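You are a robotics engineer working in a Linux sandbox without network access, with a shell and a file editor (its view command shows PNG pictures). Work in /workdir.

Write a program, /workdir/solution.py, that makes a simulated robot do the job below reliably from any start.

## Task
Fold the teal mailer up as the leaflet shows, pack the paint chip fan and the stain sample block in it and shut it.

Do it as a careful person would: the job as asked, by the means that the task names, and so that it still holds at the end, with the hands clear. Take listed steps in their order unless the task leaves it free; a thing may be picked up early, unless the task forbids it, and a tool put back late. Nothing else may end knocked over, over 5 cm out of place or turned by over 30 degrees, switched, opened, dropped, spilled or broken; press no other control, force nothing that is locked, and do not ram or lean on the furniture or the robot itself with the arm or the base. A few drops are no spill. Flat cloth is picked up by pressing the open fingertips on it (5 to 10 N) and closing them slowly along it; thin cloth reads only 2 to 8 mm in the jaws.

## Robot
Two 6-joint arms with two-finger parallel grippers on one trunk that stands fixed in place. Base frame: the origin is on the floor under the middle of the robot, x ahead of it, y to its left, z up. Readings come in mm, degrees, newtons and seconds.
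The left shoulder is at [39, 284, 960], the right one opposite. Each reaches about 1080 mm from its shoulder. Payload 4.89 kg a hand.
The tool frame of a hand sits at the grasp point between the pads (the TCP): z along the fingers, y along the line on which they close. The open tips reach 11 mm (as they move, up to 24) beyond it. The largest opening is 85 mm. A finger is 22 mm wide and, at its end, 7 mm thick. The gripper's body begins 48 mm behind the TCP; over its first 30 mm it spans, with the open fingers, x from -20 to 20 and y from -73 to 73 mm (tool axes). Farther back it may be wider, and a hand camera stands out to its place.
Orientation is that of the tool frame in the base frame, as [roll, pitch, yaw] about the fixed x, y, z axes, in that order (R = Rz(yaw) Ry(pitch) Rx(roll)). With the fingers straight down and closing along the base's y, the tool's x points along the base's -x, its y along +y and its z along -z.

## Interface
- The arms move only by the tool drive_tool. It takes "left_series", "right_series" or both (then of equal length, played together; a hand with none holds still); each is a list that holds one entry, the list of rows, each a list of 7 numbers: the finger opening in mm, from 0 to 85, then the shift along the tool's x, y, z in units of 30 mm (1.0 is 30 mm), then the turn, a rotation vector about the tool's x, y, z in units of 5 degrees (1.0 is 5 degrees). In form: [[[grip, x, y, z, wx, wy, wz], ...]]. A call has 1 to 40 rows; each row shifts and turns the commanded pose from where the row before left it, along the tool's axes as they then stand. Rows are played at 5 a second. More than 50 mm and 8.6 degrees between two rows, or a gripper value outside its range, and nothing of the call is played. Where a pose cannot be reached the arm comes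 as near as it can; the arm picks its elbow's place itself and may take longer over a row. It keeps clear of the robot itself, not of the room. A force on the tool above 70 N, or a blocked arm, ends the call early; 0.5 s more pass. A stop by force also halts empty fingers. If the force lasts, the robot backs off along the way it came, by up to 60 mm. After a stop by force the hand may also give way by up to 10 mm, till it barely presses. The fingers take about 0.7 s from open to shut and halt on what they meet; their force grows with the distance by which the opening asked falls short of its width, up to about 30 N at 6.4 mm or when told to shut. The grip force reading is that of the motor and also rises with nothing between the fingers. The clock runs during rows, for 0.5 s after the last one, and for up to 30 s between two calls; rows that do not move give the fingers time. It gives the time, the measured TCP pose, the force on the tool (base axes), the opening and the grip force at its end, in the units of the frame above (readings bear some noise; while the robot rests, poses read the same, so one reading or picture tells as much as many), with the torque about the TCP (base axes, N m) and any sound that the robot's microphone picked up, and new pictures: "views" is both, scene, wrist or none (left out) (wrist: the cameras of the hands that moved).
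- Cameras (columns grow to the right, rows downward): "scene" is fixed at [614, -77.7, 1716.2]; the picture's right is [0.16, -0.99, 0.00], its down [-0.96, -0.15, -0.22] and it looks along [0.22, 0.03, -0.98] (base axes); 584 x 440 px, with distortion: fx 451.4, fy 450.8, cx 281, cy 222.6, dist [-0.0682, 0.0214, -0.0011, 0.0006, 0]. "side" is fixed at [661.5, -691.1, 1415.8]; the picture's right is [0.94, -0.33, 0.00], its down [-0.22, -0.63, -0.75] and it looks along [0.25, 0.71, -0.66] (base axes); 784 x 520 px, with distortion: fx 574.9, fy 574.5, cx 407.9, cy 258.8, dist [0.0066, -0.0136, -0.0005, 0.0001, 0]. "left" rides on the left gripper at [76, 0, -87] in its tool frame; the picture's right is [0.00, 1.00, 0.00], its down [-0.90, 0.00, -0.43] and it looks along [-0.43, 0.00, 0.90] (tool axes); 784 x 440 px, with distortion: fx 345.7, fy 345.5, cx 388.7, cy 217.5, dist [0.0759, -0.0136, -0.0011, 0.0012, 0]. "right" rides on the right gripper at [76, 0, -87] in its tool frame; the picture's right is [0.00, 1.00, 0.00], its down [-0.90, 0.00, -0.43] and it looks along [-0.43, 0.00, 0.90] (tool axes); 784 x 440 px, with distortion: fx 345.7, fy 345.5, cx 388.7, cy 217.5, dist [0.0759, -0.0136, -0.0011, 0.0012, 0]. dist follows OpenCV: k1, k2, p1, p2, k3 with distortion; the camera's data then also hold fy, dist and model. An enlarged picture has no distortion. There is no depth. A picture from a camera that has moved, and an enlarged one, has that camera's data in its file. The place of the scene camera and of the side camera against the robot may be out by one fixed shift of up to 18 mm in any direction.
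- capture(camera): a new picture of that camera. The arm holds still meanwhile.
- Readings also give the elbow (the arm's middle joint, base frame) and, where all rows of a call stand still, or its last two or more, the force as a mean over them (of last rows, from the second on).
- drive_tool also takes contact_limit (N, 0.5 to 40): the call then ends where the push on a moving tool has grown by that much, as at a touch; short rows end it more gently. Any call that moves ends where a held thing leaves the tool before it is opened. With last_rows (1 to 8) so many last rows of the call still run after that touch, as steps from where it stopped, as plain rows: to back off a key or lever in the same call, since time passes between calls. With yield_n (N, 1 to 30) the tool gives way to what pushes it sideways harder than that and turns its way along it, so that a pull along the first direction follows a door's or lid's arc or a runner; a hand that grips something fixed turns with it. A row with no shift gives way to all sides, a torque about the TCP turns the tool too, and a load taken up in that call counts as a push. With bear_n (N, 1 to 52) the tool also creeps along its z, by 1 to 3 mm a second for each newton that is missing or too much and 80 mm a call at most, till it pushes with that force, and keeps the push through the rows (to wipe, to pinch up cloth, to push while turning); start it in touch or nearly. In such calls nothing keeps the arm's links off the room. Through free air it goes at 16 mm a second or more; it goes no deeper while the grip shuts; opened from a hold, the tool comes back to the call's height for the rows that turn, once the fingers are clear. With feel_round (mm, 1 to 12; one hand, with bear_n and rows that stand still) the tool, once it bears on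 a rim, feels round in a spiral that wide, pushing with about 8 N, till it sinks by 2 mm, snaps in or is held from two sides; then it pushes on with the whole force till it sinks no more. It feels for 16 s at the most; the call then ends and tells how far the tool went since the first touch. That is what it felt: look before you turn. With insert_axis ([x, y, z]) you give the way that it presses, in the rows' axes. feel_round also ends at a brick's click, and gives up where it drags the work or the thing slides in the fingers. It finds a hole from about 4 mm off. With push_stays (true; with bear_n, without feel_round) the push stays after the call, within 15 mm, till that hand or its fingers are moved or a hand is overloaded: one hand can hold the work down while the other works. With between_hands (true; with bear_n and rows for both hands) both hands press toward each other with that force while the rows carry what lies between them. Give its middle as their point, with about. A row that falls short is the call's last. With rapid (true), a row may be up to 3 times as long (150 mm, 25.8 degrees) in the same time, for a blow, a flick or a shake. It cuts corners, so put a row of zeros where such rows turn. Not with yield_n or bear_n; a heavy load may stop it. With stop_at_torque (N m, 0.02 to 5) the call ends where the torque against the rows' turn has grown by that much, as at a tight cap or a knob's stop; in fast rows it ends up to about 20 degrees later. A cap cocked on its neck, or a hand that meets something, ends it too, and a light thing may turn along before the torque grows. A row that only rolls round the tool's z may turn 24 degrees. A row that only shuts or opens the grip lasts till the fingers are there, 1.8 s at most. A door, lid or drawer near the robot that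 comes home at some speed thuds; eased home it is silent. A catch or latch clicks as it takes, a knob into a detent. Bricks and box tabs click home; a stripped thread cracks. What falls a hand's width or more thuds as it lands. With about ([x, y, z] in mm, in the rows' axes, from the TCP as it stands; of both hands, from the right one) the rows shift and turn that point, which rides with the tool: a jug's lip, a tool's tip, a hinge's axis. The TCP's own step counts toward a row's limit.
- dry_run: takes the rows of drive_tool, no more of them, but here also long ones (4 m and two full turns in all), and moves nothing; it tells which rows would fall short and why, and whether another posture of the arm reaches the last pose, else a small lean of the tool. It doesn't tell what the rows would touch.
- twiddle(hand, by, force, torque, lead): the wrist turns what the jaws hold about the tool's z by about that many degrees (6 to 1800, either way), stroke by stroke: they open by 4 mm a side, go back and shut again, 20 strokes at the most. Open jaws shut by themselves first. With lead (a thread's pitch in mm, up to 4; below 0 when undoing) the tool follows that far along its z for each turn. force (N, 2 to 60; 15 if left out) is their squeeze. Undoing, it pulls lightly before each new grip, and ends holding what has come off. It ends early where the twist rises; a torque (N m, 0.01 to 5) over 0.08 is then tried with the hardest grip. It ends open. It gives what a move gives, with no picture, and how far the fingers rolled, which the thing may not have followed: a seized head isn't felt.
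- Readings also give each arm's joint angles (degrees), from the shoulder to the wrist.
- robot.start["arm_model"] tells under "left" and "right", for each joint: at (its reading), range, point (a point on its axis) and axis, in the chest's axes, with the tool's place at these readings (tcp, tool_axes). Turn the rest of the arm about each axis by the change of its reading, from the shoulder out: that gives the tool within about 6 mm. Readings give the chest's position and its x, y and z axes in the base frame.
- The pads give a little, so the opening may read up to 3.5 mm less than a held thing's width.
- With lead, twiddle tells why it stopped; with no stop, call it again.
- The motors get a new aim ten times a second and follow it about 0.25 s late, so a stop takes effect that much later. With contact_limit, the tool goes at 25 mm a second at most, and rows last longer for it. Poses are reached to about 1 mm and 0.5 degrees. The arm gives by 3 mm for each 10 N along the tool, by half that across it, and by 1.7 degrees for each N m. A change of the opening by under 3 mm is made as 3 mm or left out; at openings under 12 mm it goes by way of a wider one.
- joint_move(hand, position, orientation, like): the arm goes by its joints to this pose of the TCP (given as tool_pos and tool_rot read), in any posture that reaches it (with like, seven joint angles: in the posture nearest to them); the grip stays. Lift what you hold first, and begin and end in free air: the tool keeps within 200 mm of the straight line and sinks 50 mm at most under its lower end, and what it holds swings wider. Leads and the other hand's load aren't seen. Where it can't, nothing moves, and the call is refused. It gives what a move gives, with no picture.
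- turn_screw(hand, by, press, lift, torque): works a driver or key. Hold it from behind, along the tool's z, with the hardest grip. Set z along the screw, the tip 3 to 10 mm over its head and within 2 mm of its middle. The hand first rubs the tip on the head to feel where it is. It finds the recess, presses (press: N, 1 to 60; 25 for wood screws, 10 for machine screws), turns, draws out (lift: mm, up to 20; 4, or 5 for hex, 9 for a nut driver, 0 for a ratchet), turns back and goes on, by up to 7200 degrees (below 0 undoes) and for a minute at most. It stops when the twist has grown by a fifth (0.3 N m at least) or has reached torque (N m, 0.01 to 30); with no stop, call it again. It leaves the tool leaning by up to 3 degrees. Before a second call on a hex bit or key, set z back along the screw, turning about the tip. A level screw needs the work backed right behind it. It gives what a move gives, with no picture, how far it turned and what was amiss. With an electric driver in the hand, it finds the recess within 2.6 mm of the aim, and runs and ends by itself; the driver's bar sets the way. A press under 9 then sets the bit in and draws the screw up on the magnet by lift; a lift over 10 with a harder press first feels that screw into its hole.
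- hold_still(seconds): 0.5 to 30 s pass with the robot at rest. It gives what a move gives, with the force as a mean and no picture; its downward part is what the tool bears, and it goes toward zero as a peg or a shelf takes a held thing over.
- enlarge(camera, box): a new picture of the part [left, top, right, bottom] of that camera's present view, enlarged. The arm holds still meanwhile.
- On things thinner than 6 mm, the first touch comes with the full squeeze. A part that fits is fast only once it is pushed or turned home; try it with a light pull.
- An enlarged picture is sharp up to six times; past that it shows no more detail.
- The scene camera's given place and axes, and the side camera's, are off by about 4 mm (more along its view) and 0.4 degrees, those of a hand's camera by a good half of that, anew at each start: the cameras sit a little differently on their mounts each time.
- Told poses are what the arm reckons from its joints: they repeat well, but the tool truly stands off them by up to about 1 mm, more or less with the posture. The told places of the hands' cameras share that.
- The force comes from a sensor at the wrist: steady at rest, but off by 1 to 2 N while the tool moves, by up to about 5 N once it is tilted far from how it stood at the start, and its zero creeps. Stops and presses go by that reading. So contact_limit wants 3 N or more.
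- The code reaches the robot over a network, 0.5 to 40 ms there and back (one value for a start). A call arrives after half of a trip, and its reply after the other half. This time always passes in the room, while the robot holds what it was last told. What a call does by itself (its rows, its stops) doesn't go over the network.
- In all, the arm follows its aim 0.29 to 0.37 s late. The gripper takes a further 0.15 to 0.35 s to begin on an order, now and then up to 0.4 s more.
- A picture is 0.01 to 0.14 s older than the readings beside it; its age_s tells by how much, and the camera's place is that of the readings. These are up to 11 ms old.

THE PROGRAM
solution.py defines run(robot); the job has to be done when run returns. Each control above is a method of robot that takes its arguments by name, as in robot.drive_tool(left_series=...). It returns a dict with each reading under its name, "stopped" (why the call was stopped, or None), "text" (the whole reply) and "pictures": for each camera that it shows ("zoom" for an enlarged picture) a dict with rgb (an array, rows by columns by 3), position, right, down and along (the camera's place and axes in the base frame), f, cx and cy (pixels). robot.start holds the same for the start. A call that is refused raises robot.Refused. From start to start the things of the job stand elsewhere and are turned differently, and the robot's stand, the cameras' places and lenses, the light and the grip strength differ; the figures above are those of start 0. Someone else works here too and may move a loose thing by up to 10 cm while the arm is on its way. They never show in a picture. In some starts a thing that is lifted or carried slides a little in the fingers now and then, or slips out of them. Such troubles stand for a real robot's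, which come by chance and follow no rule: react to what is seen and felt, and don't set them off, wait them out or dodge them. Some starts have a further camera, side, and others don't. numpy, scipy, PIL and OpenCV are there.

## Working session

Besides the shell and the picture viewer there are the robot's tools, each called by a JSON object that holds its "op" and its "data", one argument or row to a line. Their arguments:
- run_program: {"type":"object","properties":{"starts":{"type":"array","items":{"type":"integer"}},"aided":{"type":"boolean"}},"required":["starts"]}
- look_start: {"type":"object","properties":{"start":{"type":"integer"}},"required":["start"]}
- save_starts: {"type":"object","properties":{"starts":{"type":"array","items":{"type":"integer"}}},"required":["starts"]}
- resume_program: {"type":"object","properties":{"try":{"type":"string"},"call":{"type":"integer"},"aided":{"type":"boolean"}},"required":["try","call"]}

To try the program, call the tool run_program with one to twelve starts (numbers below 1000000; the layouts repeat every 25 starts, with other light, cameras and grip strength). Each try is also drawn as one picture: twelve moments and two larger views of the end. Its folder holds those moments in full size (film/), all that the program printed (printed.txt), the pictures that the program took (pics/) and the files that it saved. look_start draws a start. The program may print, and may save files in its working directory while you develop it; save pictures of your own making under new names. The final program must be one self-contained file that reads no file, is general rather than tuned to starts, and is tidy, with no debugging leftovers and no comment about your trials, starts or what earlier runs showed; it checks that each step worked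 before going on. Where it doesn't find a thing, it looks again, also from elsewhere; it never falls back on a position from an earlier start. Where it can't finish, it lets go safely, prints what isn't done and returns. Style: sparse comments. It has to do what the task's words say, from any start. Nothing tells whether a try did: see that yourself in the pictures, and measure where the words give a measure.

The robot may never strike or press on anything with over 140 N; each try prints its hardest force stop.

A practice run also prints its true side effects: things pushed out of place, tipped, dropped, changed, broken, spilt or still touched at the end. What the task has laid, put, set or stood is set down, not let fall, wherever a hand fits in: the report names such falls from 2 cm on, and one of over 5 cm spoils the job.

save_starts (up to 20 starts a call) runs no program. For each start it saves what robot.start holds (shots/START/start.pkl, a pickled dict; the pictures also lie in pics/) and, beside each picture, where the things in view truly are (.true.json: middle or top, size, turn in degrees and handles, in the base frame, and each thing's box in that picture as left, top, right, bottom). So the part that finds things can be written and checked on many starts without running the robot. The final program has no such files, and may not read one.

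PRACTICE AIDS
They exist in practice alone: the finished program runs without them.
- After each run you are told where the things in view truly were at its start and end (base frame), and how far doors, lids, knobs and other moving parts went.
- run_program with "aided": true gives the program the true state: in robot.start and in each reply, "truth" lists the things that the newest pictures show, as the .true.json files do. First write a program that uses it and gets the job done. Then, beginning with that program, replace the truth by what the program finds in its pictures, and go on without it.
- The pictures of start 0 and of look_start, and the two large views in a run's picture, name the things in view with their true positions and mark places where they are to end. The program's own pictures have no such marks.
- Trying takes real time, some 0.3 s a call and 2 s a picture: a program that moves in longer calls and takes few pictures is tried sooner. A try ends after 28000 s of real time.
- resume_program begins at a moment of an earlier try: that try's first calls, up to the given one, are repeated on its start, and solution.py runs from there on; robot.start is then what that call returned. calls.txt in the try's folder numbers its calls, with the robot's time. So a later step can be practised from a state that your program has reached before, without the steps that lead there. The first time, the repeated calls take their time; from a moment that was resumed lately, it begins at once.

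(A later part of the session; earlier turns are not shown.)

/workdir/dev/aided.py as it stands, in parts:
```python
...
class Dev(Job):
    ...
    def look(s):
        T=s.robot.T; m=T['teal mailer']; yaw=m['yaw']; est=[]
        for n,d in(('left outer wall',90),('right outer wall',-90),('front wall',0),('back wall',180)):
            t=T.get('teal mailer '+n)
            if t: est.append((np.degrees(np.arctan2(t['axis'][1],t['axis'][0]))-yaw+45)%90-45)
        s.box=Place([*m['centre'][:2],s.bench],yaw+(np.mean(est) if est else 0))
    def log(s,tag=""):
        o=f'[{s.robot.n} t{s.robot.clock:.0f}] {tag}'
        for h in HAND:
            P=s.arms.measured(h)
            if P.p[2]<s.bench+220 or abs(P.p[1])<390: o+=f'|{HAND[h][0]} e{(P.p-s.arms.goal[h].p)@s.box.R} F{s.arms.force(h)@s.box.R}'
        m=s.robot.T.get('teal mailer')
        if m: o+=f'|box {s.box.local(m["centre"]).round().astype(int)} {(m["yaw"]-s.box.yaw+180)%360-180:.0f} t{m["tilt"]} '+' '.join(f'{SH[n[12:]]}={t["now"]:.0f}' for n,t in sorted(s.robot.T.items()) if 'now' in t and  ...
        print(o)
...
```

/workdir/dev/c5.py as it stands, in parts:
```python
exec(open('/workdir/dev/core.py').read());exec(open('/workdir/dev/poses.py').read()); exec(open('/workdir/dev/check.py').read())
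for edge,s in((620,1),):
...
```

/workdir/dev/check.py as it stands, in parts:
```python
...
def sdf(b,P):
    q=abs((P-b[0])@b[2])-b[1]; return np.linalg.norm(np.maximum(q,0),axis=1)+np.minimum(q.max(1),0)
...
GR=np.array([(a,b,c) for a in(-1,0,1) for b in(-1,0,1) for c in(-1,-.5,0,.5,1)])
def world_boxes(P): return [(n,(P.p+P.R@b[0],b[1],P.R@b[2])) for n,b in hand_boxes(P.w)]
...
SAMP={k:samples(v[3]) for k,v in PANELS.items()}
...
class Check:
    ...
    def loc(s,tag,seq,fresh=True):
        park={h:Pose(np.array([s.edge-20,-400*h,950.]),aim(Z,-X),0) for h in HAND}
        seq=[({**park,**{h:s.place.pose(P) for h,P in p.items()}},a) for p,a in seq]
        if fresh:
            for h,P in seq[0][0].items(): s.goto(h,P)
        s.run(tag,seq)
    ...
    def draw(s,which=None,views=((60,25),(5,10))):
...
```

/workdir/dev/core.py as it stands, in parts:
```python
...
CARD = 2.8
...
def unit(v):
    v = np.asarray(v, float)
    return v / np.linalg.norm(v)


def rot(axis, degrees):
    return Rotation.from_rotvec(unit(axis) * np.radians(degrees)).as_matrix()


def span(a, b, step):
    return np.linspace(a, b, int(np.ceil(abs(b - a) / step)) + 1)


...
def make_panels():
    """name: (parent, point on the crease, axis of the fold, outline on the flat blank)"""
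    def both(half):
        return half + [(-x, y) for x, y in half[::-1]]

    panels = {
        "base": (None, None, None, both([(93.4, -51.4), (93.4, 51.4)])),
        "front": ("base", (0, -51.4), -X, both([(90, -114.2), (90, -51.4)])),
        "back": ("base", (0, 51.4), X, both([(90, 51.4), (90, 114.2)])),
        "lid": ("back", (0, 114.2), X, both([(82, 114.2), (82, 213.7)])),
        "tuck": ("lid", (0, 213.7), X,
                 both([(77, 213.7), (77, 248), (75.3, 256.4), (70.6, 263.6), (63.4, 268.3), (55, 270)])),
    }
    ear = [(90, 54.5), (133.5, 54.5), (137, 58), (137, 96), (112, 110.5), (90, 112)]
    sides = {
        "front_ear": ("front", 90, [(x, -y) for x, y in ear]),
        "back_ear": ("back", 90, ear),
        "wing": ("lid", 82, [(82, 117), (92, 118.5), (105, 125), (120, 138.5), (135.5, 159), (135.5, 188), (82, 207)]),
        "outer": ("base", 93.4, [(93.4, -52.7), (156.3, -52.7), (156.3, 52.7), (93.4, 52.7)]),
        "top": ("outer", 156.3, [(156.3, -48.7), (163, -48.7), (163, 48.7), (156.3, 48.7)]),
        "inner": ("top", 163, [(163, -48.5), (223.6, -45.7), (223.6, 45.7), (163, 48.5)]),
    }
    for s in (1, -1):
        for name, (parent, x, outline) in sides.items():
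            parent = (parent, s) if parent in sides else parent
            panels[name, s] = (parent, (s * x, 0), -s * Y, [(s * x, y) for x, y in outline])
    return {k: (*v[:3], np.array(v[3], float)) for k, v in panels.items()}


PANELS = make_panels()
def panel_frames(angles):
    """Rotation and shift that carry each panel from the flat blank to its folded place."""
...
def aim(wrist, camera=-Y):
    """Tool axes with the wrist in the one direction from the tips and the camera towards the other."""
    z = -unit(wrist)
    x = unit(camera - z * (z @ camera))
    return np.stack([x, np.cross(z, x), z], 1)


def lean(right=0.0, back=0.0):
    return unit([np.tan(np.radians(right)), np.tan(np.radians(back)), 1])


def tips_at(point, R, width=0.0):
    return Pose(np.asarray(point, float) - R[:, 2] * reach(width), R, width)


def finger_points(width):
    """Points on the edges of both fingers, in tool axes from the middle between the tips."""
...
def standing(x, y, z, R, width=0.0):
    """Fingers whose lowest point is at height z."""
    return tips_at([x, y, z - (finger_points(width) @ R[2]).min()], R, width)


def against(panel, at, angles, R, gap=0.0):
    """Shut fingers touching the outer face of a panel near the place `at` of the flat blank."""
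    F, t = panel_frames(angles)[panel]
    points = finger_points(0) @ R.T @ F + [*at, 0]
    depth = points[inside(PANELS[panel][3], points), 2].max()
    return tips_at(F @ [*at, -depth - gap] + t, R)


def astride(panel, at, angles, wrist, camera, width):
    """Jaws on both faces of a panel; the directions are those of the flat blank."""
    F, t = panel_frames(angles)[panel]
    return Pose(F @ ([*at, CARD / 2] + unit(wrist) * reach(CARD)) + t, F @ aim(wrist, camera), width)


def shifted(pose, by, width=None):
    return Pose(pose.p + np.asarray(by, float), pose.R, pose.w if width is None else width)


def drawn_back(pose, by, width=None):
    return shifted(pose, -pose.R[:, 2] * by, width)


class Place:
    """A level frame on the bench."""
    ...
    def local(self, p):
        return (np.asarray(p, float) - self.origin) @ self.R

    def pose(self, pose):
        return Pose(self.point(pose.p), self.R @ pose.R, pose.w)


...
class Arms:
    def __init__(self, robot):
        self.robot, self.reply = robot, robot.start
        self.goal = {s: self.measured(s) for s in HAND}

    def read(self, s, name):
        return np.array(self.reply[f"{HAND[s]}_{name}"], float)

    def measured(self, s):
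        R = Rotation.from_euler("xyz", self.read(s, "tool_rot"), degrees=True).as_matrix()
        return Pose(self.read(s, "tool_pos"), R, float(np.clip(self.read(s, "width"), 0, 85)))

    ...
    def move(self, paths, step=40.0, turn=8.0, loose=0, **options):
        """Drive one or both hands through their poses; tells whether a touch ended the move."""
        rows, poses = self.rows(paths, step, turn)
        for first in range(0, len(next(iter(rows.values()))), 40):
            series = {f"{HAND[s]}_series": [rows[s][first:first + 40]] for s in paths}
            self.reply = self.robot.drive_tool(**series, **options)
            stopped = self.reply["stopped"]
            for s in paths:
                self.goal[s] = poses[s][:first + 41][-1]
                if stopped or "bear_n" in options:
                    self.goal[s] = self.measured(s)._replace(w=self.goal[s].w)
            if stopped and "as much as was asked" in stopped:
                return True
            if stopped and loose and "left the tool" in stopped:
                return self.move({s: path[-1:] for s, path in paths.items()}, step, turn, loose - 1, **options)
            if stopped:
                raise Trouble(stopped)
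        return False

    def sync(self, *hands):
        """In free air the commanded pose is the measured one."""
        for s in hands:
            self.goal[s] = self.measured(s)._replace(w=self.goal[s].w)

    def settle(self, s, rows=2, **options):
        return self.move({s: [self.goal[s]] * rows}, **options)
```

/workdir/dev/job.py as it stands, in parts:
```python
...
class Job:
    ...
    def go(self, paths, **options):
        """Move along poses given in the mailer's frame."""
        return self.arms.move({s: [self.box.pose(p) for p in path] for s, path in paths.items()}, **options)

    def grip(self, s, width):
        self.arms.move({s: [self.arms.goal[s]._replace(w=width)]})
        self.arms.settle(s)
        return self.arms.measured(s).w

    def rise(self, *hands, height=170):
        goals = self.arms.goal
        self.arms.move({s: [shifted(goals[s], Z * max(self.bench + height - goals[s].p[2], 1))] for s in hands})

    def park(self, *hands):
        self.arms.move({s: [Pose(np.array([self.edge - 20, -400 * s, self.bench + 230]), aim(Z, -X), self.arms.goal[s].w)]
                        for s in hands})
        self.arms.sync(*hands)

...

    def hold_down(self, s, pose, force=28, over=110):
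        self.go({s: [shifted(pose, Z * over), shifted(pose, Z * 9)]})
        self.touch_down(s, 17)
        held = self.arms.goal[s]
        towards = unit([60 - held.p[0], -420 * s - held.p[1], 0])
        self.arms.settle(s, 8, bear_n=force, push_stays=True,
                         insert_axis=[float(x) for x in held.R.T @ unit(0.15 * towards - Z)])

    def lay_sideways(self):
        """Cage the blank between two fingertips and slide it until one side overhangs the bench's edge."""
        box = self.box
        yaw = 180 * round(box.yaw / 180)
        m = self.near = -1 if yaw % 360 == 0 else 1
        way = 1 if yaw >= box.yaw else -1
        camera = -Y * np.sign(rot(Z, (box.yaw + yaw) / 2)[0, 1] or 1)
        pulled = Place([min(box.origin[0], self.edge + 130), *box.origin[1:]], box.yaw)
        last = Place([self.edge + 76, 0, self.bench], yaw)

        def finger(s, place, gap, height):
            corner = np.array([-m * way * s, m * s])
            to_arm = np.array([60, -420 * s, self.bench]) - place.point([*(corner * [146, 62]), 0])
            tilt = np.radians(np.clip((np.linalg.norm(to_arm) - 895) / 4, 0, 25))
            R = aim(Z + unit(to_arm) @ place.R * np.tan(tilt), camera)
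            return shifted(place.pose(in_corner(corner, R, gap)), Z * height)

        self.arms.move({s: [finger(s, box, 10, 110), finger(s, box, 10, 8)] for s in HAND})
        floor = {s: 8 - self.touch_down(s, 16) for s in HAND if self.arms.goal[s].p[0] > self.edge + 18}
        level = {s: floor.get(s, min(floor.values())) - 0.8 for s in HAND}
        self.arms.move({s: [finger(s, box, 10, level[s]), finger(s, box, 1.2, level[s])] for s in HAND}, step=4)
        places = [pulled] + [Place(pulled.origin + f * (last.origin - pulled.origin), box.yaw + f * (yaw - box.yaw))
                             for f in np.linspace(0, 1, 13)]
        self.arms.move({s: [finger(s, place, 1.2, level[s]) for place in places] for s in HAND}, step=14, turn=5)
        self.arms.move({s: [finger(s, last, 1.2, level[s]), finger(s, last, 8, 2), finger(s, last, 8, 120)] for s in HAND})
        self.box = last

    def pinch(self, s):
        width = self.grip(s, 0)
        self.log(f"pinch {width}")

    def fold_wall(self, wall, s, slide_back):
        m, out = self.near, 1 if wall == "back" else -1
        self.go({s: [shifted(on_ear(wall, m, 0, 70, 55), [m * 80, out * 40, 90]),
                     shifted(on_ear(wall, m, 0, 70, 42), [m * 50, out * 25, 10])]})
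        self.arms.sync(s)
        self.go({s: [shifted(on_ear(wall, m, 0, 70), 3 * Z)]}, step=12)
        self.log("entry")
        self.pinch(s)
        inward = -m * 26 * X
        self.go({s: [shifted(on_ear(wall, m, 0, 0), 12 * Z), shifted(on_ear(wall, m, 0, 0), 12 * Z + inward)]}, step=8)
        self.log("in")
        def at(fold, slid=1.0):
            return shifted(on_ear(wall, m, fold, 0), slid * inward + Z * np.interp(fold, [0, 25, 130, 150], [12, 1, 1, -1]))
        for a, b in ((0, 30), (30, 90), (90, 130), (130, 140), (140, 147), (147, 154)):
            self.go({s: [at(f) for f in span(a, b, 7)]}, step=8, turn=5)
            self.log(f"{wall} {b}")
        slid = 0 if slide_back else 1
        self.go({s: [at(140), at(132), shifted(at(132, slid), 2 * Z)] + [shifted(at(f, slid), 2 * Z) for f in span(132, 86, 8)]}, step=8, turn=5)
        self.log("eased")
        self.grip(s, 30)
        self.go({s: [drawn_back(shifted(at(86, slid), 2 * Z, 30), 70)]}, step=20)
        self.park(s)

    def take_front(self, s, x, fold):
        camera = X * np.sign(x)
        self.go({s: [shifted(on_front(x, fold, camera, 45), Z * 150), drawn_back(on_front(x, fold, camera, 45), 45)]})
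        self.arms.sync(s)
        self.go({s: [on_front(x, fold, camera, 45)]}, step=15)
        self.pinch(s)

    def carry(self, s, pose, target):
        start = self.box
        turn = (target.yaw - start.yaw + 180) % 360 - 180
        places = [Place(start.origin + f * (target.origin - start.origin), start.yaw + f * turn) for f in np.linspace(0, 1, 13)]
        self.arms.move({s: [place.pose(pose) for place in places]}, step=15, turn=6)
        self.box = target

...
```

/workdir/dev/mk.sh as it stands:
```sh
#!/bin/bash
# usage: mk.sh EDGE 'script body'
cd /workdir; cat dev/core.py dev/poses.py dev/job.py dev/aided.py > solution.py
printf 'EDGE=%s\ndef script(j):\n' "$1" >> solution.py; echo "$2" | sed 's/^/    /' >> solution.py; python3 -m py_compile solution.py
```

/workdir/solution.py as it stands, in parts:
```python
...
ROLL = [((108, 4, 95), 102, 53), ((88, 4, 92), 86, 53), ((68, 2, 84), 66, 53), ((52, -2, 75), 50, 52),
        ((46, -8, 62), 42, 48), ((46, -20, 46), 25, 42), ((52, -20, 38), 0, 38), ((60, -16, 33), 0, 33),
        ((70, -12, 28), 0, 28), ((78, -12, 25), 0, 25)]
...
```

```bash
cd /workdir; cat > dev/poses.py <<'EOF'


# ---------------------------------------------------------------- grips and pushes, in the mailer frame

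def in_corner(corner, R, gap):
    """Shut fingers on the bench in the nook between an ear and a side wall."""
    points = finger_points(0) @ R.T
    floor = points[:, 2].min()
    low = points[points[:, 2] < floor + 2.3, :2] * corner
    x, y = (np.array([137, 52.7]) + gap - low.min(0)) * corner
    return tips_at([x, y, -floor], R)


def on_base(x, y, right, back, camera=-Y):
    return standing(x, y, CARD, aim(lean(right, back), camera))


def on_wing(s, back, lid, wing, width):
    angles = {"back": back, "lid": lid, ("wing", s): wing}
    return astride(("wing", s), (s * 89, 131), angles, rot(Z, 30 * s) @ X * s, -Y, width)


def under_front(s, fold, gap=0.0):
    """A shut finger on the outside of the front wall, near its overhanging end."""
    tilt = np.radians(np.interp(fold, [0, 45, 130], [63, 64, 45]))
    swing = np.interp(fold, [30, 130], [20, 60])
    R = aim(Z * np.cos(tilt) + rot(Z, s * swing) @ -Y * np.sin(tilt), Z + X * s * np.interp(fold, [30, 130], [0, 0]))
    return against("front", (s * 74, -103), {"front": fold}, R, gap)


def on_front(x, fold, camera, width):
    return astride("front", (x, -84), {"front": fold}, -Y, camera, width)


def on_back_end(s, fold, width):
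    return astride("back", (s * 76, 77), {"back": fold}, rot(Z, 30 * s) @ X * s, Y, width)


def at_ear(wall, s, fold, bend, gap=0.0):
    out = 1 if wall == "back" else -1
    back = np.interp(bend, [0, 30, 80, 170], [8, 0, -12, -16]) if out > 0 else np.interp(bend, [0, 90, 170], [-12, -4, 10])
    R = aim(lean(s * (52 if out > 0 else 42), back))
    return against((wall + "_ear", s), (s * 121, out * 68), {wall: fold, (wall + "_ear", s): bend}, R, gap)


def side_angles(s, total):
    return {("outer", s): min(total, 90), ("top", s): np.clip(total - 90, 0, 90), ("inner", s): max(total - 180, 0)}


def under_side(s, fold, gap=0.0):
    """A shut finger on the outside of the outer wall, from below the overhang until it stands."""
    tilt = np.radians(np.interp(fold, [0, 45, 90], [63, 66, 50]))
    swing = np.interp(fold, [20, 80], [1, 0])
    R = aim(Z * np.cos(tilt) + rot(Z, -s * 70 * swing) @ X * s * np.sin(tilt), -Y - Z * swing)
    return against(("outer", s), (s * 141, -37), side_angles(s, fold), R, gap)


def across_side(s, inner, outer, z):
    """Upright jaws across a side wall, their pads at the two distances from the mailer's middle."""
    return tips_at([s * (inner + outer) / 2, -8, z], aim(Z), outer - inner)


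def round_corner(s, inner, turn, low):
    """Open jaws: one fingertip at `inner`, the other at height `low` against the outside of the front corner."""
    way = rot(Z, -turn) @ X
    edge = inner + np.outer(np.linspace(-11, 11, 12), np.cross(Z, way))
    steps = np.arange(0, 85, 0.25)
    swept = edge + steps[:, None, None] * way
    within = ((swept[..., 0] < 94.8) & (swept[..., 1] > -52.8)).any(1)
    across = (way * steps[within].max() + Z * (low - inner[2])) * [s, 1, 1]
    camera = np.cross(way, Z) * [s, 1, 1]
    wrist = Z - unit(across) * unit(across)[2]
    return tips_at(np.multiply(inner, [s, 1, 1]) + across / 2, aim(wrist, camera), np.linalg.norm(across))


BACK_FOLD = [(a, np.interp(a, [60, 146], [0, -52]), np.interp(a, [0, 50], [25, 0])) for a in span(0, 146, 7)]
BACK_EASE = [(a, np.interp(a, [80, 146], [-25, -52]), 0) for a in span(140, 80, 8)]
CORNER_ROLL = [((113, 4, 95), 102, 53), ((88, 4, 92), 86, 53), ((68, 2, 84), 66, 53), ((52, -2, 75), 50, 52),
               ((46, -8, 62), 42, 48), ((46, -20, 46), 25, 42), ((52, -16, 38), 0, 38)]
PLAIN_ROLL = [(114, 184, 108), (95, 165, 106), (75, 145, 98), (55, 125, 85), (44, 114, 76), (44, 104, 62), (46, 97, 45),
              (52, 95.5, 38)]
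EOF
cat > dev/c6.py <<'EOF'
exec(open('/workdir/dev/core.py').read());exec(open('/workdir/dev/poses.py').read()); exec(open('/workdir/dev/check.py').read())
for edge,m in((570,-1),(670,1)):
    box=Place([edge+50,0,722],0 if m<0 else 180); C=Check(box,edge)
    H=on_base(0,-12,0,-40)
    C.loc('back',[({-m:H,m:on_wing(m,*a,3)},{'back':a[0],'lid':a[1],('wing',m):a[2]}) for a in BACK_FOLD])
    A={'back':70,'lid':-20}
    H=on_base(0,18,0,4)
    C.loc('front',[({m:H,-m:under_front(m,f)},{**A,'front':f}) for f in span(-8,134,6)])
    if m<0: C.draw(views=((0,5),(70,25)))
for edge,s in((570,1),(670,-1)):
    box=Place([edge+14,0,722],-90); C=Check(box,edge); A={'front':78,'back':70,'lid':-20}
    H=on_base(-s*25,14,-s*20,-4)
    for wall in('front','back'):
        C.loc('1'+wall,[({-s:H,s:at_ear(wall,s,np.interp(e,[0,20],[A[wall],90]),e)},{**A,wall:np.interp(e,[0,20],[A[wall],90]),(wall+'_ear',s):e}) for e in span(-35,140,8)])
        A[wall+'_ear',s]=66
    A={'front':87,'back':88,'lid':-20,**side_angles(-s,270),('front_ear',-s):90,('back_ear',-s):90}
    H=on_base(-s*18,10,-s*25,-2,-s*X)
    for wall in('front','back'):
        C.loc('2'+wall,[({-s:H,s:at_ear(wall,s,88,e)},{**A,wall:88,(wall+'_ear',s):e}) for e in span(-35,172,8)])
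        A[wall+'_ear',s]=90
    C.loc('lift',[({-s:H,s:under_side(s,t)},{**A,**side_angles(s,t)}) for t in span(-8,90,6)])
    C.loc('roll',[({-s:H,s:across_side(s,*st)},{**A,**side_angles(s,t)}) for st,t in zip(PLAIN_ROLL,(85,106,128,150,168,184,208,220))])
EOF
python3 dev/c6.py | sed -E 's/, [LR] tip.(base|table) [-0-9]*@0//g'
```

```text
back[22]: R tip/base 0@0, L j4 1@0, L tip/lid 1@7, L tip/wing- 0@3, L knuckle/wing- 1@2
front[25]: R j6 -2@24, R tip/front -1@0, R knuckle/table -4@0, R tip/front_ear- 1@21
back[22]: R tip/lid 1@21, R tip/wing+ 0@0, R knuckle/wing+ 1@2
front[25]: R tip/base 0@0, L j6 1@24, L tip/front -1@0, L tip/front_ear+ 1@21, L knuckle/table -4@0
1front[23]: R tip/front_ear+ -1@0, R knuckle/front_ear+ 2@0
1back[23]: R tip/back_ear+ -1@0, R knuckle/back_ear+ -2@0, R knuckle/wing+ -6@0, L backbox/lid 2@7, L backbox/wing- 4@7
2front[27]: R tip/front_ear+ 0@0, R knuckle/front_ear+ 2@26, L knuckle/back -1@0, L knuckle/lid -6@0, R knuckle/front 3@26
2back[27]: R tip/back_ear+ -0@0, R knuckle/back_ear+ 3@0, R knuckle/wing+ 2@1, L knuckle/back -1@0, L knuckle/lid -6@0
lift[18]: R j4 7@5, R tip/outer+ -1@2, R tip/top+ 0@14, R tip/inner+ 3@9, L knuckle/back -1@0, L knuckle/lid -6@0, R knuckle/inner+ 1@11, R tip/front_ear+ 4@17
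roll[8]: R tip/inner+ -4@0, L knuckle/back -1@0, L knuckle/lid -6@0, hands 20@6, R tip/outer+ 1@7, R tip/top+ 1@7
1front[23]: R tip/base 1@0, L tip/front_ear- -1@0, L knuckle/front_ear- 2@0
1back[23]: R tip/base 1@0, L tip/back_ear- -1@0, L knuckle/back_ear- -2@0, L knuckle/wing- -6@0, R backbox/lid 2@7, R backbox/wing+ 4@7
2front[27]: R tip/base 1@0, R knuckle/back -1@0, R knuckle/lid -6@0, L tip/front_ear- 0@0, L knuckle/front_ear- 2@26, L knuckle/front 3@26
2back[27]: R tip/base 1@0, R knuckle/back -1@0, R knuckle/lid -6@0, L tip/back_ear- -0@0, L knuckle/back_ear- 3@0, L knuckle/wing- 2@1
lift[18]: R tip/base 1@0, R knuckle/back -1@0, R knuckle/lid -6@0, L tip/outer- -1@2, L tip/top- 0@14, L tip/inner- 3@9, L knuckle/inner- 1@11
roll[8]: R tip/base 1@0, R knuckle/back -1@0, R knuckle/lid -6@0, L tip/inner- -4@0, hands 20@6, L tip/outer- 1@7, L tip/top- 1@7
```

```bash
cd /workdir; cat > dev/c7.py <<'EOF'
exec(open('/workdir/dev/core.py').read());exec(open('/workdir/dev/poses.py').read()); exec(open('/workdir/dev/check.py').read())
import itertools
def clear(P,angles,skip=('base',)):
    F=panel_frames(angles);pts=np.vstack([SAMP[k]@F[k][0].T+F[k][1] for k in PANELS if k not in skip])
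    return min((sdf(b,pts)-1.4).min() for n,b in world_boxes(P))
def hands(P,Q):
    A,B=world_boxes(P),world_boxes(Q);o=1e9
    for a,b in((A,B),(B,A)):
        c=np.vstack([x[0]+(GR*x[1])@x[2].T for n,x in a]);o=min(o,min(sdf(x,c).min() for n,x in b))
    return o
if __name__=='__main__':
    s=1;A={'front':89,'back':88,'lid':-15,**side_angles(-s,270),('front_ear',-s):90,('back_ear',-s):90,**side_angles(s,170)}
    res=[]
    for x,y,r,b,c in itertools.product((5,15,25),(4,10),(15,22,30),(-10,-5,0),(35,55,90,125)):
        H=on_base(-x,y,-r,b,rot(Z,-c)@-Y)
        k=clear(H,A)
        if k>2: res.append((round(k,1),round(hands(H,across_side(s,*PLAIN_ROLL[6]))),x,y,r,b,c))
    for r in sorted(res)[::-1][:14]: print(r)
EOF
python3 dev/c7.py
```

```text
(np.float64(4.8), -5, 5, 4, 15, -5, 35)
(np.float64(4.8), -6, 5, 10, 15, -5, 35)
(np.float64(4.6), -5, 5, 4, 15, 0, 35)
(np.float64(4.1), 3, 5, 10, 22, -10, 55)
(np.float64(4.1), -3, 5, 4, 15, -10, 35)
(np.float64(4.1), -5, 5, 10, 15, -10, 35)
(np.float64(3.5), -4, 5, 4, 15, -5, 55)
(np.float64(3.4), -1, 15, 10, 15, -10, 55)
(np.float64(3.3), 2, 15, 4, 15, -5, 55)
(np.float64(3.3), -7, 5, 10, 15, -10, 55)
(np.float64(3.2), 9, 25, 10, 15, -10, 55)
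(np.float64(2.2), 7, 5, 4, 22, -5, 55)
(np.float64(2.0), 0, 15, 4, 15, -10, 35)
(np.float64(2.0), -2, 15, 10, 15, -10, 35)
```

```bash
cd /workdir; python3 - <<'EOF'
s=open('dev/poses.py').read()
s=s.replace('''    tilt = np.radians(np.interp(fold, [0, 45, 130], [63, 64, 45]))
    swing = np.interp(fold, [30, 130], [20, 60])
    R = aim(Z * np.cos(tilt) + rot(Z, s * swing) @ -Y * np.sin(tilt), Z + X * s * np.interp(fold, [30, 130], [0, 0]))
''','''    tilt = np.radians(np.interp(fold, [0, 45, 130], [63, 64, 50]))
    R = aim(Z * np.cos(tilt) + rot(Z, s * 38) @ -Y * np.sin(tilt), Z)
''')
s=s.replace("np.interp(a, [0, 50], [25, 0])","np.interp(a, [0, 50], [30, 0])")
s=s.replace('''    back = np.interp(bend, [0, 30, 80, 170], [8, 0, -12, -16]) if out > 0 else np.interp(bend, [0, 90, 170], [-12, -4, 10])
    R = aim(lean(s * (52 if out > 0 else 42), back))
''','''    if wall == "back":
        R = aim(lean(s * np.interp(bend, [0, 60], [60, 52]), np.interp(bend, [-30, 30, 80, 170], [40, 10, -12, -20])))
    else:
        R = aim(lean(s * 42, np.interp(bend, [-30, 0, 90, 170], [-24, -14, -4, 14])))
''')
s=s[:s.index('PLAIN_ROLL')]
s=s.replace("CORNER_ROLL","ROLL").replace("((52, -16, 38), 0, 38)]","((52, -16, 38), 0, 38), ((62, -10, 30), 0, 30)]")
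open('dev/poses.py','w').write(s)
s=open('dev/c6.py').read()
s=s.replace("H=on_base(-s*18,10,-s*25,-2,-s*X)","H=on_base(-s*10,8,-s*3,-4)").replace("H=on_base(-s*25,14,-s*20,-4)","H=on_base(-s*10,8,-s*3,-4)").replace("edge+14","edge+16")
s=s[:s.index("    C.loc('roll'")]+"""    H=across_side(-s,85,95,25)
    C.loc('roll',[({-s:H,s:round_corner(s,*st)},{**A,**side_angles(s,t)}) for st,t in zip(ROLL,(90,120,145,168,184,205,218,232))])
"""
s=s.replace("    A={'front':87","    C.loc('lift1',[({-s:H,s:under_side(s,t)},{**A,**side_angles(s,t)}) for t in span(-8,90,6)])\n    A={'front':87")
open('dev/c6.py','w').write(s)
EOF
python3 dev/c6.py | sed -E 's/, [LR] tip.(base|table) [-0-9]*@0//g' | awk 'NR<=4 || NR<=11'
```

```text
back[22]: R tip/base 0@0, L j4 7@1, L tip/lid 1@7, L tip/wing- 0@2, L knuckle/wing- 1@4
front[25]: R tip/front -2@0, R tip/front_ear- -1@0, R knuckle/front_ear- 1@0
back[22]: R tip/lid 1@7, R tip/wing+ 0@3, R knuckle/wing+ 1@4
front[25]: R tip/base 0@0, L tip/front -2@0, L tip/front_ear+ -1@0, L knuckle/front_ear+ 1@0
1front[23]: R tip/front_ear+ -0@0
1back[23]: R tip/back_ear+ -0@0, R knuckle/table -11@0
lift1[18]: R j4 7@5, R tip/outer+ -1@2, R tip/top+ 0@14, R tip/inner+ 3@9, R knuckle/inner+ 1@11, R tip/front_ear+ -4@17
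2front[27]: R tip/front_ear+ -0@0, hands 22@26
2back[27]: R tip/back_ear+ -0@0, R knuckle/table 0@0
lift[18]: R j4 7@5, R tip/outer+ -1@2, R tip/top+ 0@14, R tip/inner+ 3@9, R knuckle/inner+ 1@11, R tip/front_ear+ 4@17
roll[8]: R tip/inner+ -3@2, R knuckle/inner+ -2@0, R tip/front -1@0, R tip/front_ear+ -2@0, R tip/outer+ -1@3, R body/inner+ 3@0, L tip/front_ear- 4@0, L tip/outer- 0@0, L tip/top- 1@0, L tip/inner- 0@0, L knuckle/outer- 2@0, L knuckle/top- 2@0, L knuckle/inner- 2@0, R tip/top+ -0@6
```

```bash
cd /workdir; cat > dev/c8.py <<'EOF'
__name__='x';exec(open('/workdir/dev/c7.py').read())
def table(P): return min((b[0]+(CO*b[1])@b[2].T)[:,2].min() for n,b in world_boxes(P))-2.8
def clear2(P,angles):
    F=panel_frames(angles);pts=np.vstack([SAMP[k]@F[k][0].T+F[k][1] for k in PANELS])
    return min((sdf(b,pts)-1.4).min() for n,b in world_boxes(P) if n!='tip')
s=1
for fold,bend in((64,-25),(75,-10),(90,20),(90,60),(90,120),(90,170)):
    res=[]
    for r,b,c,at in itertools.product((45,52,58),(-20,-10,0,10,20,30),(0,30),((124,72),)):
        R=aim(lean(r,b),rot(X,-c)@-Y);A={'back':fold,('back_ear',s):bend,'lid':-20}
        P=against(('back_ear',s),at,A,R)
        res.append((round(min(table(P),clear2(P,A)),1).item(),r,b,c))
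    print(fold,bend,sorted(res)[::-1][:6])
EOF
python3 dev/c8.py
```

```text
64 -25 [(-4.4, 52, 30, 0), (-5.4, 52, 20, 0), (-5.6, 45, 30, 30), (-6.2, 52, 30, 30), (-6.2, 52, 10, 0), (-6.3, 45, 20, 30)]
75 -10 [(6.3, 52, 20, 0), (6.3, 52, 10, 0), (6.1, 52, 30, 0), (6.1, 52, 0, 0), (5.2, 58, 10, 0), (5.0, 58, 0, 0)]
90 20 [(13.4, 52, 0, 0), (13.0, 45, -20, 30), (12.9, 52, 10, 0), (12.9, 52, -10, 0), (12.7, 45, -20, 0), (12.3, 52, 20, 0)]
90 60 [(14.6, 45, 0, 0), (13.6, 45, -10, 0), (13.4, 52, 0, 0), (13.0, 45, -20, 30), (12.9, 52, 10, 0), (12.9, 52, -10, 0)]
90 120 [(13.6, 45, -10, 0), (13.4, 52, 0, 0), (13.0, 45, -20, 30), (12.9, 52, 10, 0), (12.9, 52, -10, 0), (12.7, 45, -20, 0)]
90 170 [(6.0, 58, -20, 0), (4.4, 45, -20, 30), (4.2, 45, -20, 0), (2.5, 52, -20, 0), (2.0, 58, -10, 0), (1.6, 52, -20, 30)]
```

```bash
cd /workdir; python3 - <<'EOF'
s=open('dev/poses.py').read()
s=s.replace("R = aim(lean(s * np.interp(bend, [0, 60], [60, 52]), np.interp(bend, [-30, 30, 80, 170], [40, 10, -12, -20])))",
 "R = aim(lean(s * np.interp(bend, [120, 170], [52, 56]), np.interp(bend, [-10, 30, 120, 170], [15, 0, -8, -24])))")
s=s.replace("(s * 121, out * 68)","(s * 123, out * 70)")
open('dev/poses.py','w').write(s)
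s=open('dev/job.py').read()
s=s[:s.index("    def pinch(self, s):")]
s=s.replace("self.edge + 76","self.edge + 50").replace("force=28","force=38")
s+='''    def pinch(self, s):
        width = self.grip(s, 0)
        self.log(f"pinch {width}")

    def let_up(self, s):
        held = self.arms.goal[s]
        self.arms.move({s: [shifted(held, Z * 26), drawn_back(shifted(held, Z * 26), 110)]}, step=20)
        self.arms.sync(s)

    def fold_back(self):
        m = self.near
        self.hold_down(-m, on_base(0, -12, 0, -40))
        self.go({m: [shifted(on_wing(m, 0, 0, 50, 60), [m * 80, 40, 70]), shifted(on_wing(m, 0, 0, 40, 60), [m * 55, 30, 6]),
                     on_wing(m, *BACK_FOLD[0], 60)]}, step=20)
        self.pinch(m)
        for part in (BACK_FOLD[:9], BACK_FOLD[9:], BACK_EASE):
            self.go({m: [on_wing(m, *angles, 0) for angles in part]}, step=10, turn=6)
            self.log(f"back {part[-1][0]}")
        self.grip(m, 36)
        self.go({m: [drawn_back(on_wing(m, *BACK_EASE[-1], 36), 75)]}, step=20)
        self.let_up(-m)
        self.park(m, -m)
        self.log("rest")

    def fold_front(self):
        m = self.near
        self.grip(m, 0)
        self.hold_down(m, on_base(0, 18, 0, 4))
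        start = under_front(m, -8, 3)
        self.go({-m: [shifted(drawn_back(start, 60), Z * 70), drawn_back(start, 45)]})
        for a, b in ((-8, 50), (50, 134)):
            self.go({-m: [under_front(m, fold) for fold in span(a, b, 6)]}, step=10, turn=6)
            self.log(f"front {b}")
        self.go({-m: [under_front(m, fold) for fold in span(125, 60, 12)] + [drawn_back(under_front(m, 55), 50)]}, step=14)
        self.rise(-m)
        self.let_up(m)
        self.park(m, -m)
        self.log("rest")

    def turn_lid_away(self):
        s, m = -self.near, self.near
        grasp = on_front(m * 30, 78, X * m, 50)
        self.go({s: [shifted(grasp, Z * 150), drawn_back(grasp, 45)]})
        self.go({s: [grasp]}, step=15)
        self.pinch(s)
        start, target = self.box, Place([self.edge + 16, 0, self.bench], -90)
        turn = (target.yaw - start.yaw + 180) % 360 - 180
        places = [Place(start.origin + f * (target.origin - start.origin), start.yaw + f * turn) for f in np.linspace(0, 1, 13)]
        upright = on_front(m * 30, 88, X * m, 0)
        self.arms.move({s: [place.pose(upright) for place in places]}, step=15, turn=6)
        self.box = target
        self.grip(s, 36)
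        self.rise(s)
        self.park(s)
        self.log("turned")

    def fold_ear(self, wall, s, fold, most):
        start = at_ear(wall, s, fold, -12, 14)
        self.go({s: [shifted(drawn_back(start, 60), Z * 40), drawn_back(start, 30), start]}, step=25)
        for a, b in ((-12, 30), (30, most)):
            self.go({s: [at_ear(wall, s, np.interp(e, [-12, 20], [fold, 90]), e) for e in span(a, b, 10)]}, step=9)
            self.log(f"{wall} ear {b}")
        clear = at_ear(wall, s, 90, 55)
        self.go({s: [at_ear(wall, s, 90, e) for e in span(most - 15, 55, 20)] + [drawn_back(clear, 70)]}, step=14)
        self.log("rest")

    def lift_side(self, s):
        start = under_side(s, -6, 3)
        self.go({s: [shifted(drawn_back(start, 70), Z * 70), drawn_back(start, 50)]})
        for a, b in ((-6, 30), (30, 60), (60, 92)):
            self.go({s: [under_side(s, t) for t in span(a, b, 6)]}, step=9, turn=5)
            self.log(f"side {b}")
        self.go({s: [under_side(s, t) for t in span(80, 32, 12)] + [drawn_back(under_side(s, 28), 60)]}, step=15)
        self.rise(s)
        self.log("rest")

    def take_back(self, s, fold):
        entry = on_back_end(s, fold, 45)
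        self.go({s: [shifted(drawn_back(entry, 90), Z * 130), shifted(drawn_back(entry, 90), Z * 30), drawn_back(entry, 75)]})
        self.go({s: [entry]}, step=15)
        self.pinch(s)

    def take_side(self, s):
        self.go({s: [across_side(s, 74, 106, 130), across_side(s, 74, 106, 75)]})
        self.go({s: [across_side(s, 74, 106, 27), across_side(s, 85.3, 94.8, 27)._replace(w=32)]}, step=15)
        self.pinch(s)

    def roll_side(self, s, holder=None):
        first = round_corner(s, *ROLL[0])

        def before(*by):
            return shifted(first, np.multiply(by, [s, 1, 1]))

        self.go({s: [before(135, -32, 60), before(135, -32, -38)]})
        self.go({s: [before(95, -32, -34), before(40, -32, -10), before(3, -32, 0)]}, step=10)
        self.log("raised")
        self.go({s: [first], **({-s: [holder]} if holder else {})}, step=5, turn=4)
        self.log("upright")
        for stages in (ROLL[1:4], ROLL[4:6], ROLL[6:]):
            self.go({s: [round_corner(s, *stage) for stage in stages]}, step=6, turn=5, loose=3)
            self.log(f"roll {stages[-1][0]}")
        for _ in range(6):
            self.go({s: [across_side(s, 83, 95.5, 24)._replace(w=0)]}, step=4, loose=3)
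            self.arms.settle(s, 3, loose=3)
            self.log(f"squeezed {self.arms.measured(s).w}")
            if self.arms.heard("click"):
                break
            self.go({s: [across_side(s, 64, 95.5, 24)]}, step=6, loose=3)
            self.arms.settle(s, 2, loose=3)
        self.go({s: [across_side(s, 76, 104, 24)]})
        self.arms.settle(s)
        self.go({s: [across_side(s, 76, 104, 90), across_side(s, 89, 89, 85), across_side(s, 89, 89, 72)]}, step=20)
        self.log("clicked")
        self.arms.settle(s)
        self.go({s: [across_side(s, 89, 89, 58)]}, step=2, contact_limit=12)
        self.log(f"pressed {self.box.local(self.arms.measured(s).p)[2] - 24.1:.1f}")
        self.rise(s)
        self.log("off")

    def fold_side(self, s, first):
        self.grip(-s, 0)
        self.grip(s, 0)
        self.hold_down(-s, on_base(-s * 10, 8, -s * 3, -4))
        self.fold_ear("front", s, 78 if first else 86, 140 if first else 172)
        self.fold_ear("back", s, 72 if first else 84, 140 if first else 172)
        self.lift_side(s)
        self.let_up(-s)
        self.look()
        if first:
            self.take_back(-s, 68)
            self.roll_side(s, on_back_end(-s, 90, 0))
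            self.grip(-s, 36)
            self.go({-s: [drawn_back(on_back_end(-s, 90, 36), 80)]}, step=20)
        else:
            self.take_side(-s)
            self.roll_side(s)
            self.grip(-s, 28)
        self.rise(-s)
        self.park(s, -s)
        self.log("side done")
'''
open('dev/job.py','w').write(s)
s=open('dev/core.py').read()
s=s.replace('''            stopped = self.reply["stopped"]
''','''            stopped = self.reply["stopped"]
            self.sounds += "".join(line for line in self.reply["text"].splitlines() if line.startswith("heard"))
''').replace("self.robot, self.reply = robot, robot.start","self.robot, self.reply, self.sounds = robot, robot.start, \"\"").replace('''    def sync(self''','''    def heard(self, sound):
        """Whether this sound came since the last asking."""
        sounds, self.sounds = self.sounds, ""
        return sound in sounds

    def sync(self''')
open('dev/core.py','w').write(s)
EOF
dev/mk.sh 620 'j.rise(1,-1); j.lay_sideways(); j.log("caged"); j.look(); j.fold_back(); j.look(); j.fold_front(); j.look(); j.turn_lid_away(); j.look(); j.snap("a"); j.watch=""; j.fold_side(1,True); j.look(); j.snap("b"); j.fold_side(-1,False); j.look(); j.snap("c")'
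```

```text
(no output)
```

{"op": "run_program", "data": {
  "starts": [23],
  "aided": true
}}

```text
start 23: the program ran to its end; ended at 355 s after 175 calls; force stops 0; side effects: none; picture: runs/024_start23/film.png
truly, at the start (base frame, mm): teal mailer middle [791.0, -69.0, 723.0], turned -9.0 degrees; paint chip fan middle [885.0, 329.0, 731.0], turned -126.0 degrees; teal mailer inside top [792.0, -65.0, 725.0], turned -9.0 degrees; stain sample block middle [832.0, -322.0, 731.0], turned -10.0 degrees; teal mailer left front ear middle [667.0, -131.0, 723.0], turned to -0.0 degrees (shut 90.0, open 0.0); teal mailer front wall middle [778.0, -151.0, 723.0], turned to 0.0 degrees (shut 90.0, open 0.0); teal mailer left inner wall middle [600.0, -38.0, 723.0], turned to -0.0 degrees (shut 90.0, open 0.0); teal mailer left wall top middle [633.0, -43.0, 723.0], turned to -0.0 degrees (shut 90.0, open 0.0); teal mailer left outer wall middle [668.0, -49.0, 723.0], turned to -0.0 degrees (shut 90.0, open 0.0); teal mailer right front ear middle [889.0, -168.0, 723.0], turned to -0.0 degrees (shut 90.0, open 0.0)
truly, at the end (base frame, mm): teal mailer middle [652.0, -11.0, 723.0], turned -79.0 degrees; paint chip fan middle [885.0, 329.0, 731.0], turned -126.0 degrees; teal mailer inside top [655.0, -11.0, 725.0], turned -79.0 degrees; stain sample block middle [839.0, -338.0, 731.0], turned 5.0 degrees; teal mailer left inner wall middle [615.0, 179.0, 729.0], turned to -0.1 degrees (shut 90.0, open 0.0); teal mailer left lid wing middle [695.0, 104.0, 835.0], turned to 9.4 degrees (shut 90.0, open 0.0); teal mailer right front ear middle [597.0, -135.0, 742.0], turned to -22.7 degrees (shut 90.0, open 0.0); teal mailer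 left wall top middle [622.0, 146.0, 727.0], turned to -0.1 degrees (shut 90.0, open 0.0); teal mailer right lid wing middle [738.0, -102.0, 834.0], turned to 0.0 degrees (shut 90.0, open 0.0); teal mailer right wall top middle [668.0, -100.0, 787.0], turned to 90.4 degrees (shut 90.0, open 0.0); teal mailer right outer wall middle [669.0, -103.0, 755.0], turned to 89.5 degrees (shut 90.0, open 0.0); teal mailer right inner wall middle [668.0, -96.0, 756.0], turned to 89.0 degrees (shut 90.0, open 0.0); teal mailer left outer wall middle [628.0, 111.0, 725.0], turned to 3.2 degrees (shut 90.0, open 0.0); teal mailer left back ear middle [663.0, 88.0, 754.0], turned to 76.1 degrees (shut 90.0, open 0.0); teal mailer right back ear middle [697.0, -94.0, 754.0], turned to 89.4 degrees (shut 90.0, open 0.0); teal mailer left front ear middle [561.0, 86.0, 747.0], turned to -4.0 degrees (shut 90.0, open 0.0)
truly, parts that move: teal mailer left front ear turns from 90 (shut) to 0 (open) degrees: -0 at the start, -24.6 to 1 on the way, -4 at the end; teal mailer front wall turns from 90 (shut) to 0 (open) degrees: 0 at the start, 0 to 81.1 on the way, 53.3 at the end; teal mailer left inner wall turns from 90 (shut) to 0 (open) degrees: -0 at the start, -0.3 to -0 on the way, -0.1 at the end; teal mailer left wall top turns from 90 (shut) to 0 (open) degrees: -0 at the start, -0.4 to -0 on the way, -0.1 at the end; teal mailer left outer wall turns from 90 (shut) to 0 (open) degrees: -0 at the start, -1 to 15.3 on the way, 3.2 at the end; teal mailer right front ear turns from 90 (shut) to 0 (open) degrees: -0 at the start, -22.8 to -0 on the way, -22.7 at the end; teal mailer left back ear turns from 90 (shut) to 0 (open) degrees: 0 at the start, -11.1 to 172 on the way,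 76.1 at the end; teal mailer right wall top turns from 90 (shut) to 0 (open) degrees: -0 at the start, -0 to 99.5 on the way, 90.4 at the end
[-0.1  0.1 -0.3]|l e[0.8 0.2 0.4] F[ 1.4 -0.2  0.6]|box [-1 -1  2] 1 t0 B=90 F=53 lBE=88 lFE=-4 rBE=89 rFE=-23 rI=89 rO=90 rT=92
[136 t304] upright|r e[ 0.1  0.3 -0.7] F[ 0.3  0.  -0.1]|l e[ 0.9  0.1 -0.2] F[ 1.7 -0.2  0.7]|box [-1 -1  2] 1 t0 B=90 lBE=88 lFE=-4 lW=9 rBE=89 rFE=-23 rI=89 rO=90 rT=92
[137 t307] roll (52, -2, 75)|r e[ 0.1  0.3 -0.6] F[-0.  -0.2  0. ]|l e[1.2 0.3 0.7] F[ 0.9  0.2 -1. ]|box [-1 -1  2] 1 t0 B=90 F=53 lBE=88 lFE=-4 lW=9 rBE=89 rFE=-23 rI=89 rO=90 rT=92
[138 t309] roll (46, -20, 46)|r e[ 0.1  0.3 -0.7] F[ 0.2  0.4 -0.2]|l e[0.8 0.7 0.2] F[0.4 0.5 0. ]|box [-1 -1  2] 1 t0 B=90 F=53 lBE=88 lFE=-4 rBE=89 rFE=-23 rI=89 rO=90 rT=92
[139 t311] roll (62, -10, 30)|r e[ 0.1  0.3 -0.7] F[0.2 0.2 0. ]|l e[0.9 0.5 0.4] F[1.2 0.4 0.3]|box [-1 -1  2] 1 t0 B=90 lBE=88 lFE=-4 lW=9 rBE=89 rFE=-23 rI=89 rO=90 rT=92
[141 t314] squeezed 0.0|r e[ 0.2  0.4 -0.7] F[ 0.   0.7 -0.3]|l e[ 1.9  0.3 -0.2] F[ 1.1 -0.2 -0.3]|box [-1 -1  2] -0 t0 B=90 lBE=86 lFE=-4 lW=9 rBE=89 rFE=-23 rI=89 rO=90 rT=92
[145 t318] squeezed 0.0|r e[ 0.2  0.4 -0.7] F[-0.1  0.5 -0.2]|l e[ 0.9  0.3 -0.3] F[ 0.5 -0.1 -0.4]|box [-1 -1  2] 1 t0 B=90 lBE=84 lFE=-4 lW=9 rBE=89 rFE=-23 rI=89 rO=90 rT=92
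[149 t323] squeezed 0.0|r e[ 0.2  0.4 -0.7] F[ 0.1  0.4 -0.1]|l e[ 1.3  0.1 -0.2] F[ 1.1  0.3 -1.1]|box [-1 -1  2] 1 t0 B=90 lBE=86 lFE=-4 lW=9 rBE=89 rFE=-23 rI=89 rO=90 rT=92
[153 t328] squeezed 0.0|r e[ 0.1  0.3 -0.7] F[-0.   0.2 -0.1]|l e[1.3 0.7 0.4] F[ 1.3  0.1 -0.7]|box [-1 -1  2] 1 t0 B=90 lBE=80 lFE=-4 lW=9 rBE=89 rFE=-23 rI=89 rO=90 rT=92
[157 t332] squeezed 0.0|r e[ 0.1  0.3 -0.7] F[-0.1  0.2 -0.1]|l e[1.4 0.6 0.1] F[ 0.8  0.6 -0.6]|box [-1 -1  2] 1 t0 B=90 lBE=76 lFE=-4 lW=9 rBE=89 rFE=-23 rI=89 rO=90 rT=92
[161 t338] squeezed 0.0|r e[ 0.1  0.3 -0.7] F[-0.1  0.2 -0.1]|l e[1.5 0.4 0.4] F[ 0.3  1.1 -0.6]|box [-1 -1  2] 1 t0 B=90 lBE=76 lFE=-4 lW=9 rBE=89 rFE=-23 rI=89 rO=90 rT=92
[166 t344] clicked|r e[ 0.1  0.3 -0.7] F[-0.5 -0.  -0.4]|l e[1.5 0.7 0.5] F[ 1.1  0.7 -0.7]|box [-1 -1  2] 1 t0 B=90 F=53 lBE=76 lFE=-4 lW=9 rBE=89 rFE=-23 rI=89 rO=90 rT=92
[168 t348] pressed 58.4|r e[ 0.1  0.3 -0.7] F[-0.3  0.2  0. ]|l e[1.6 0.7 0.4] F[ 0.5  0.  -0.1]|box [-1 -1  2] 1 t0 B=90 lBE=76 lFE=-4 lW=9 rBE=89 rFE=-23 rI=89 rO=90 rT=92
[169 t349] off|r e[ 0.1  0.3 -0.7] F[-0.1  0.5  0.4]|l e[1.3 0.4 1. ] F[ 0.7  1.2 -0.2]|box [-1 -1  2] 1 t0 B=90 F=53 lBE=76 lW=9 L=-18 rBE=89 rFE=-23 rI=89 rO=90 rT=92
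[173 t355] side done|box [-1 -1  1] 1 t0 lBE=76 lFE=-4 lW=9 rBE=89 rFE=-23 rI=89 rO=90 rT=90
```

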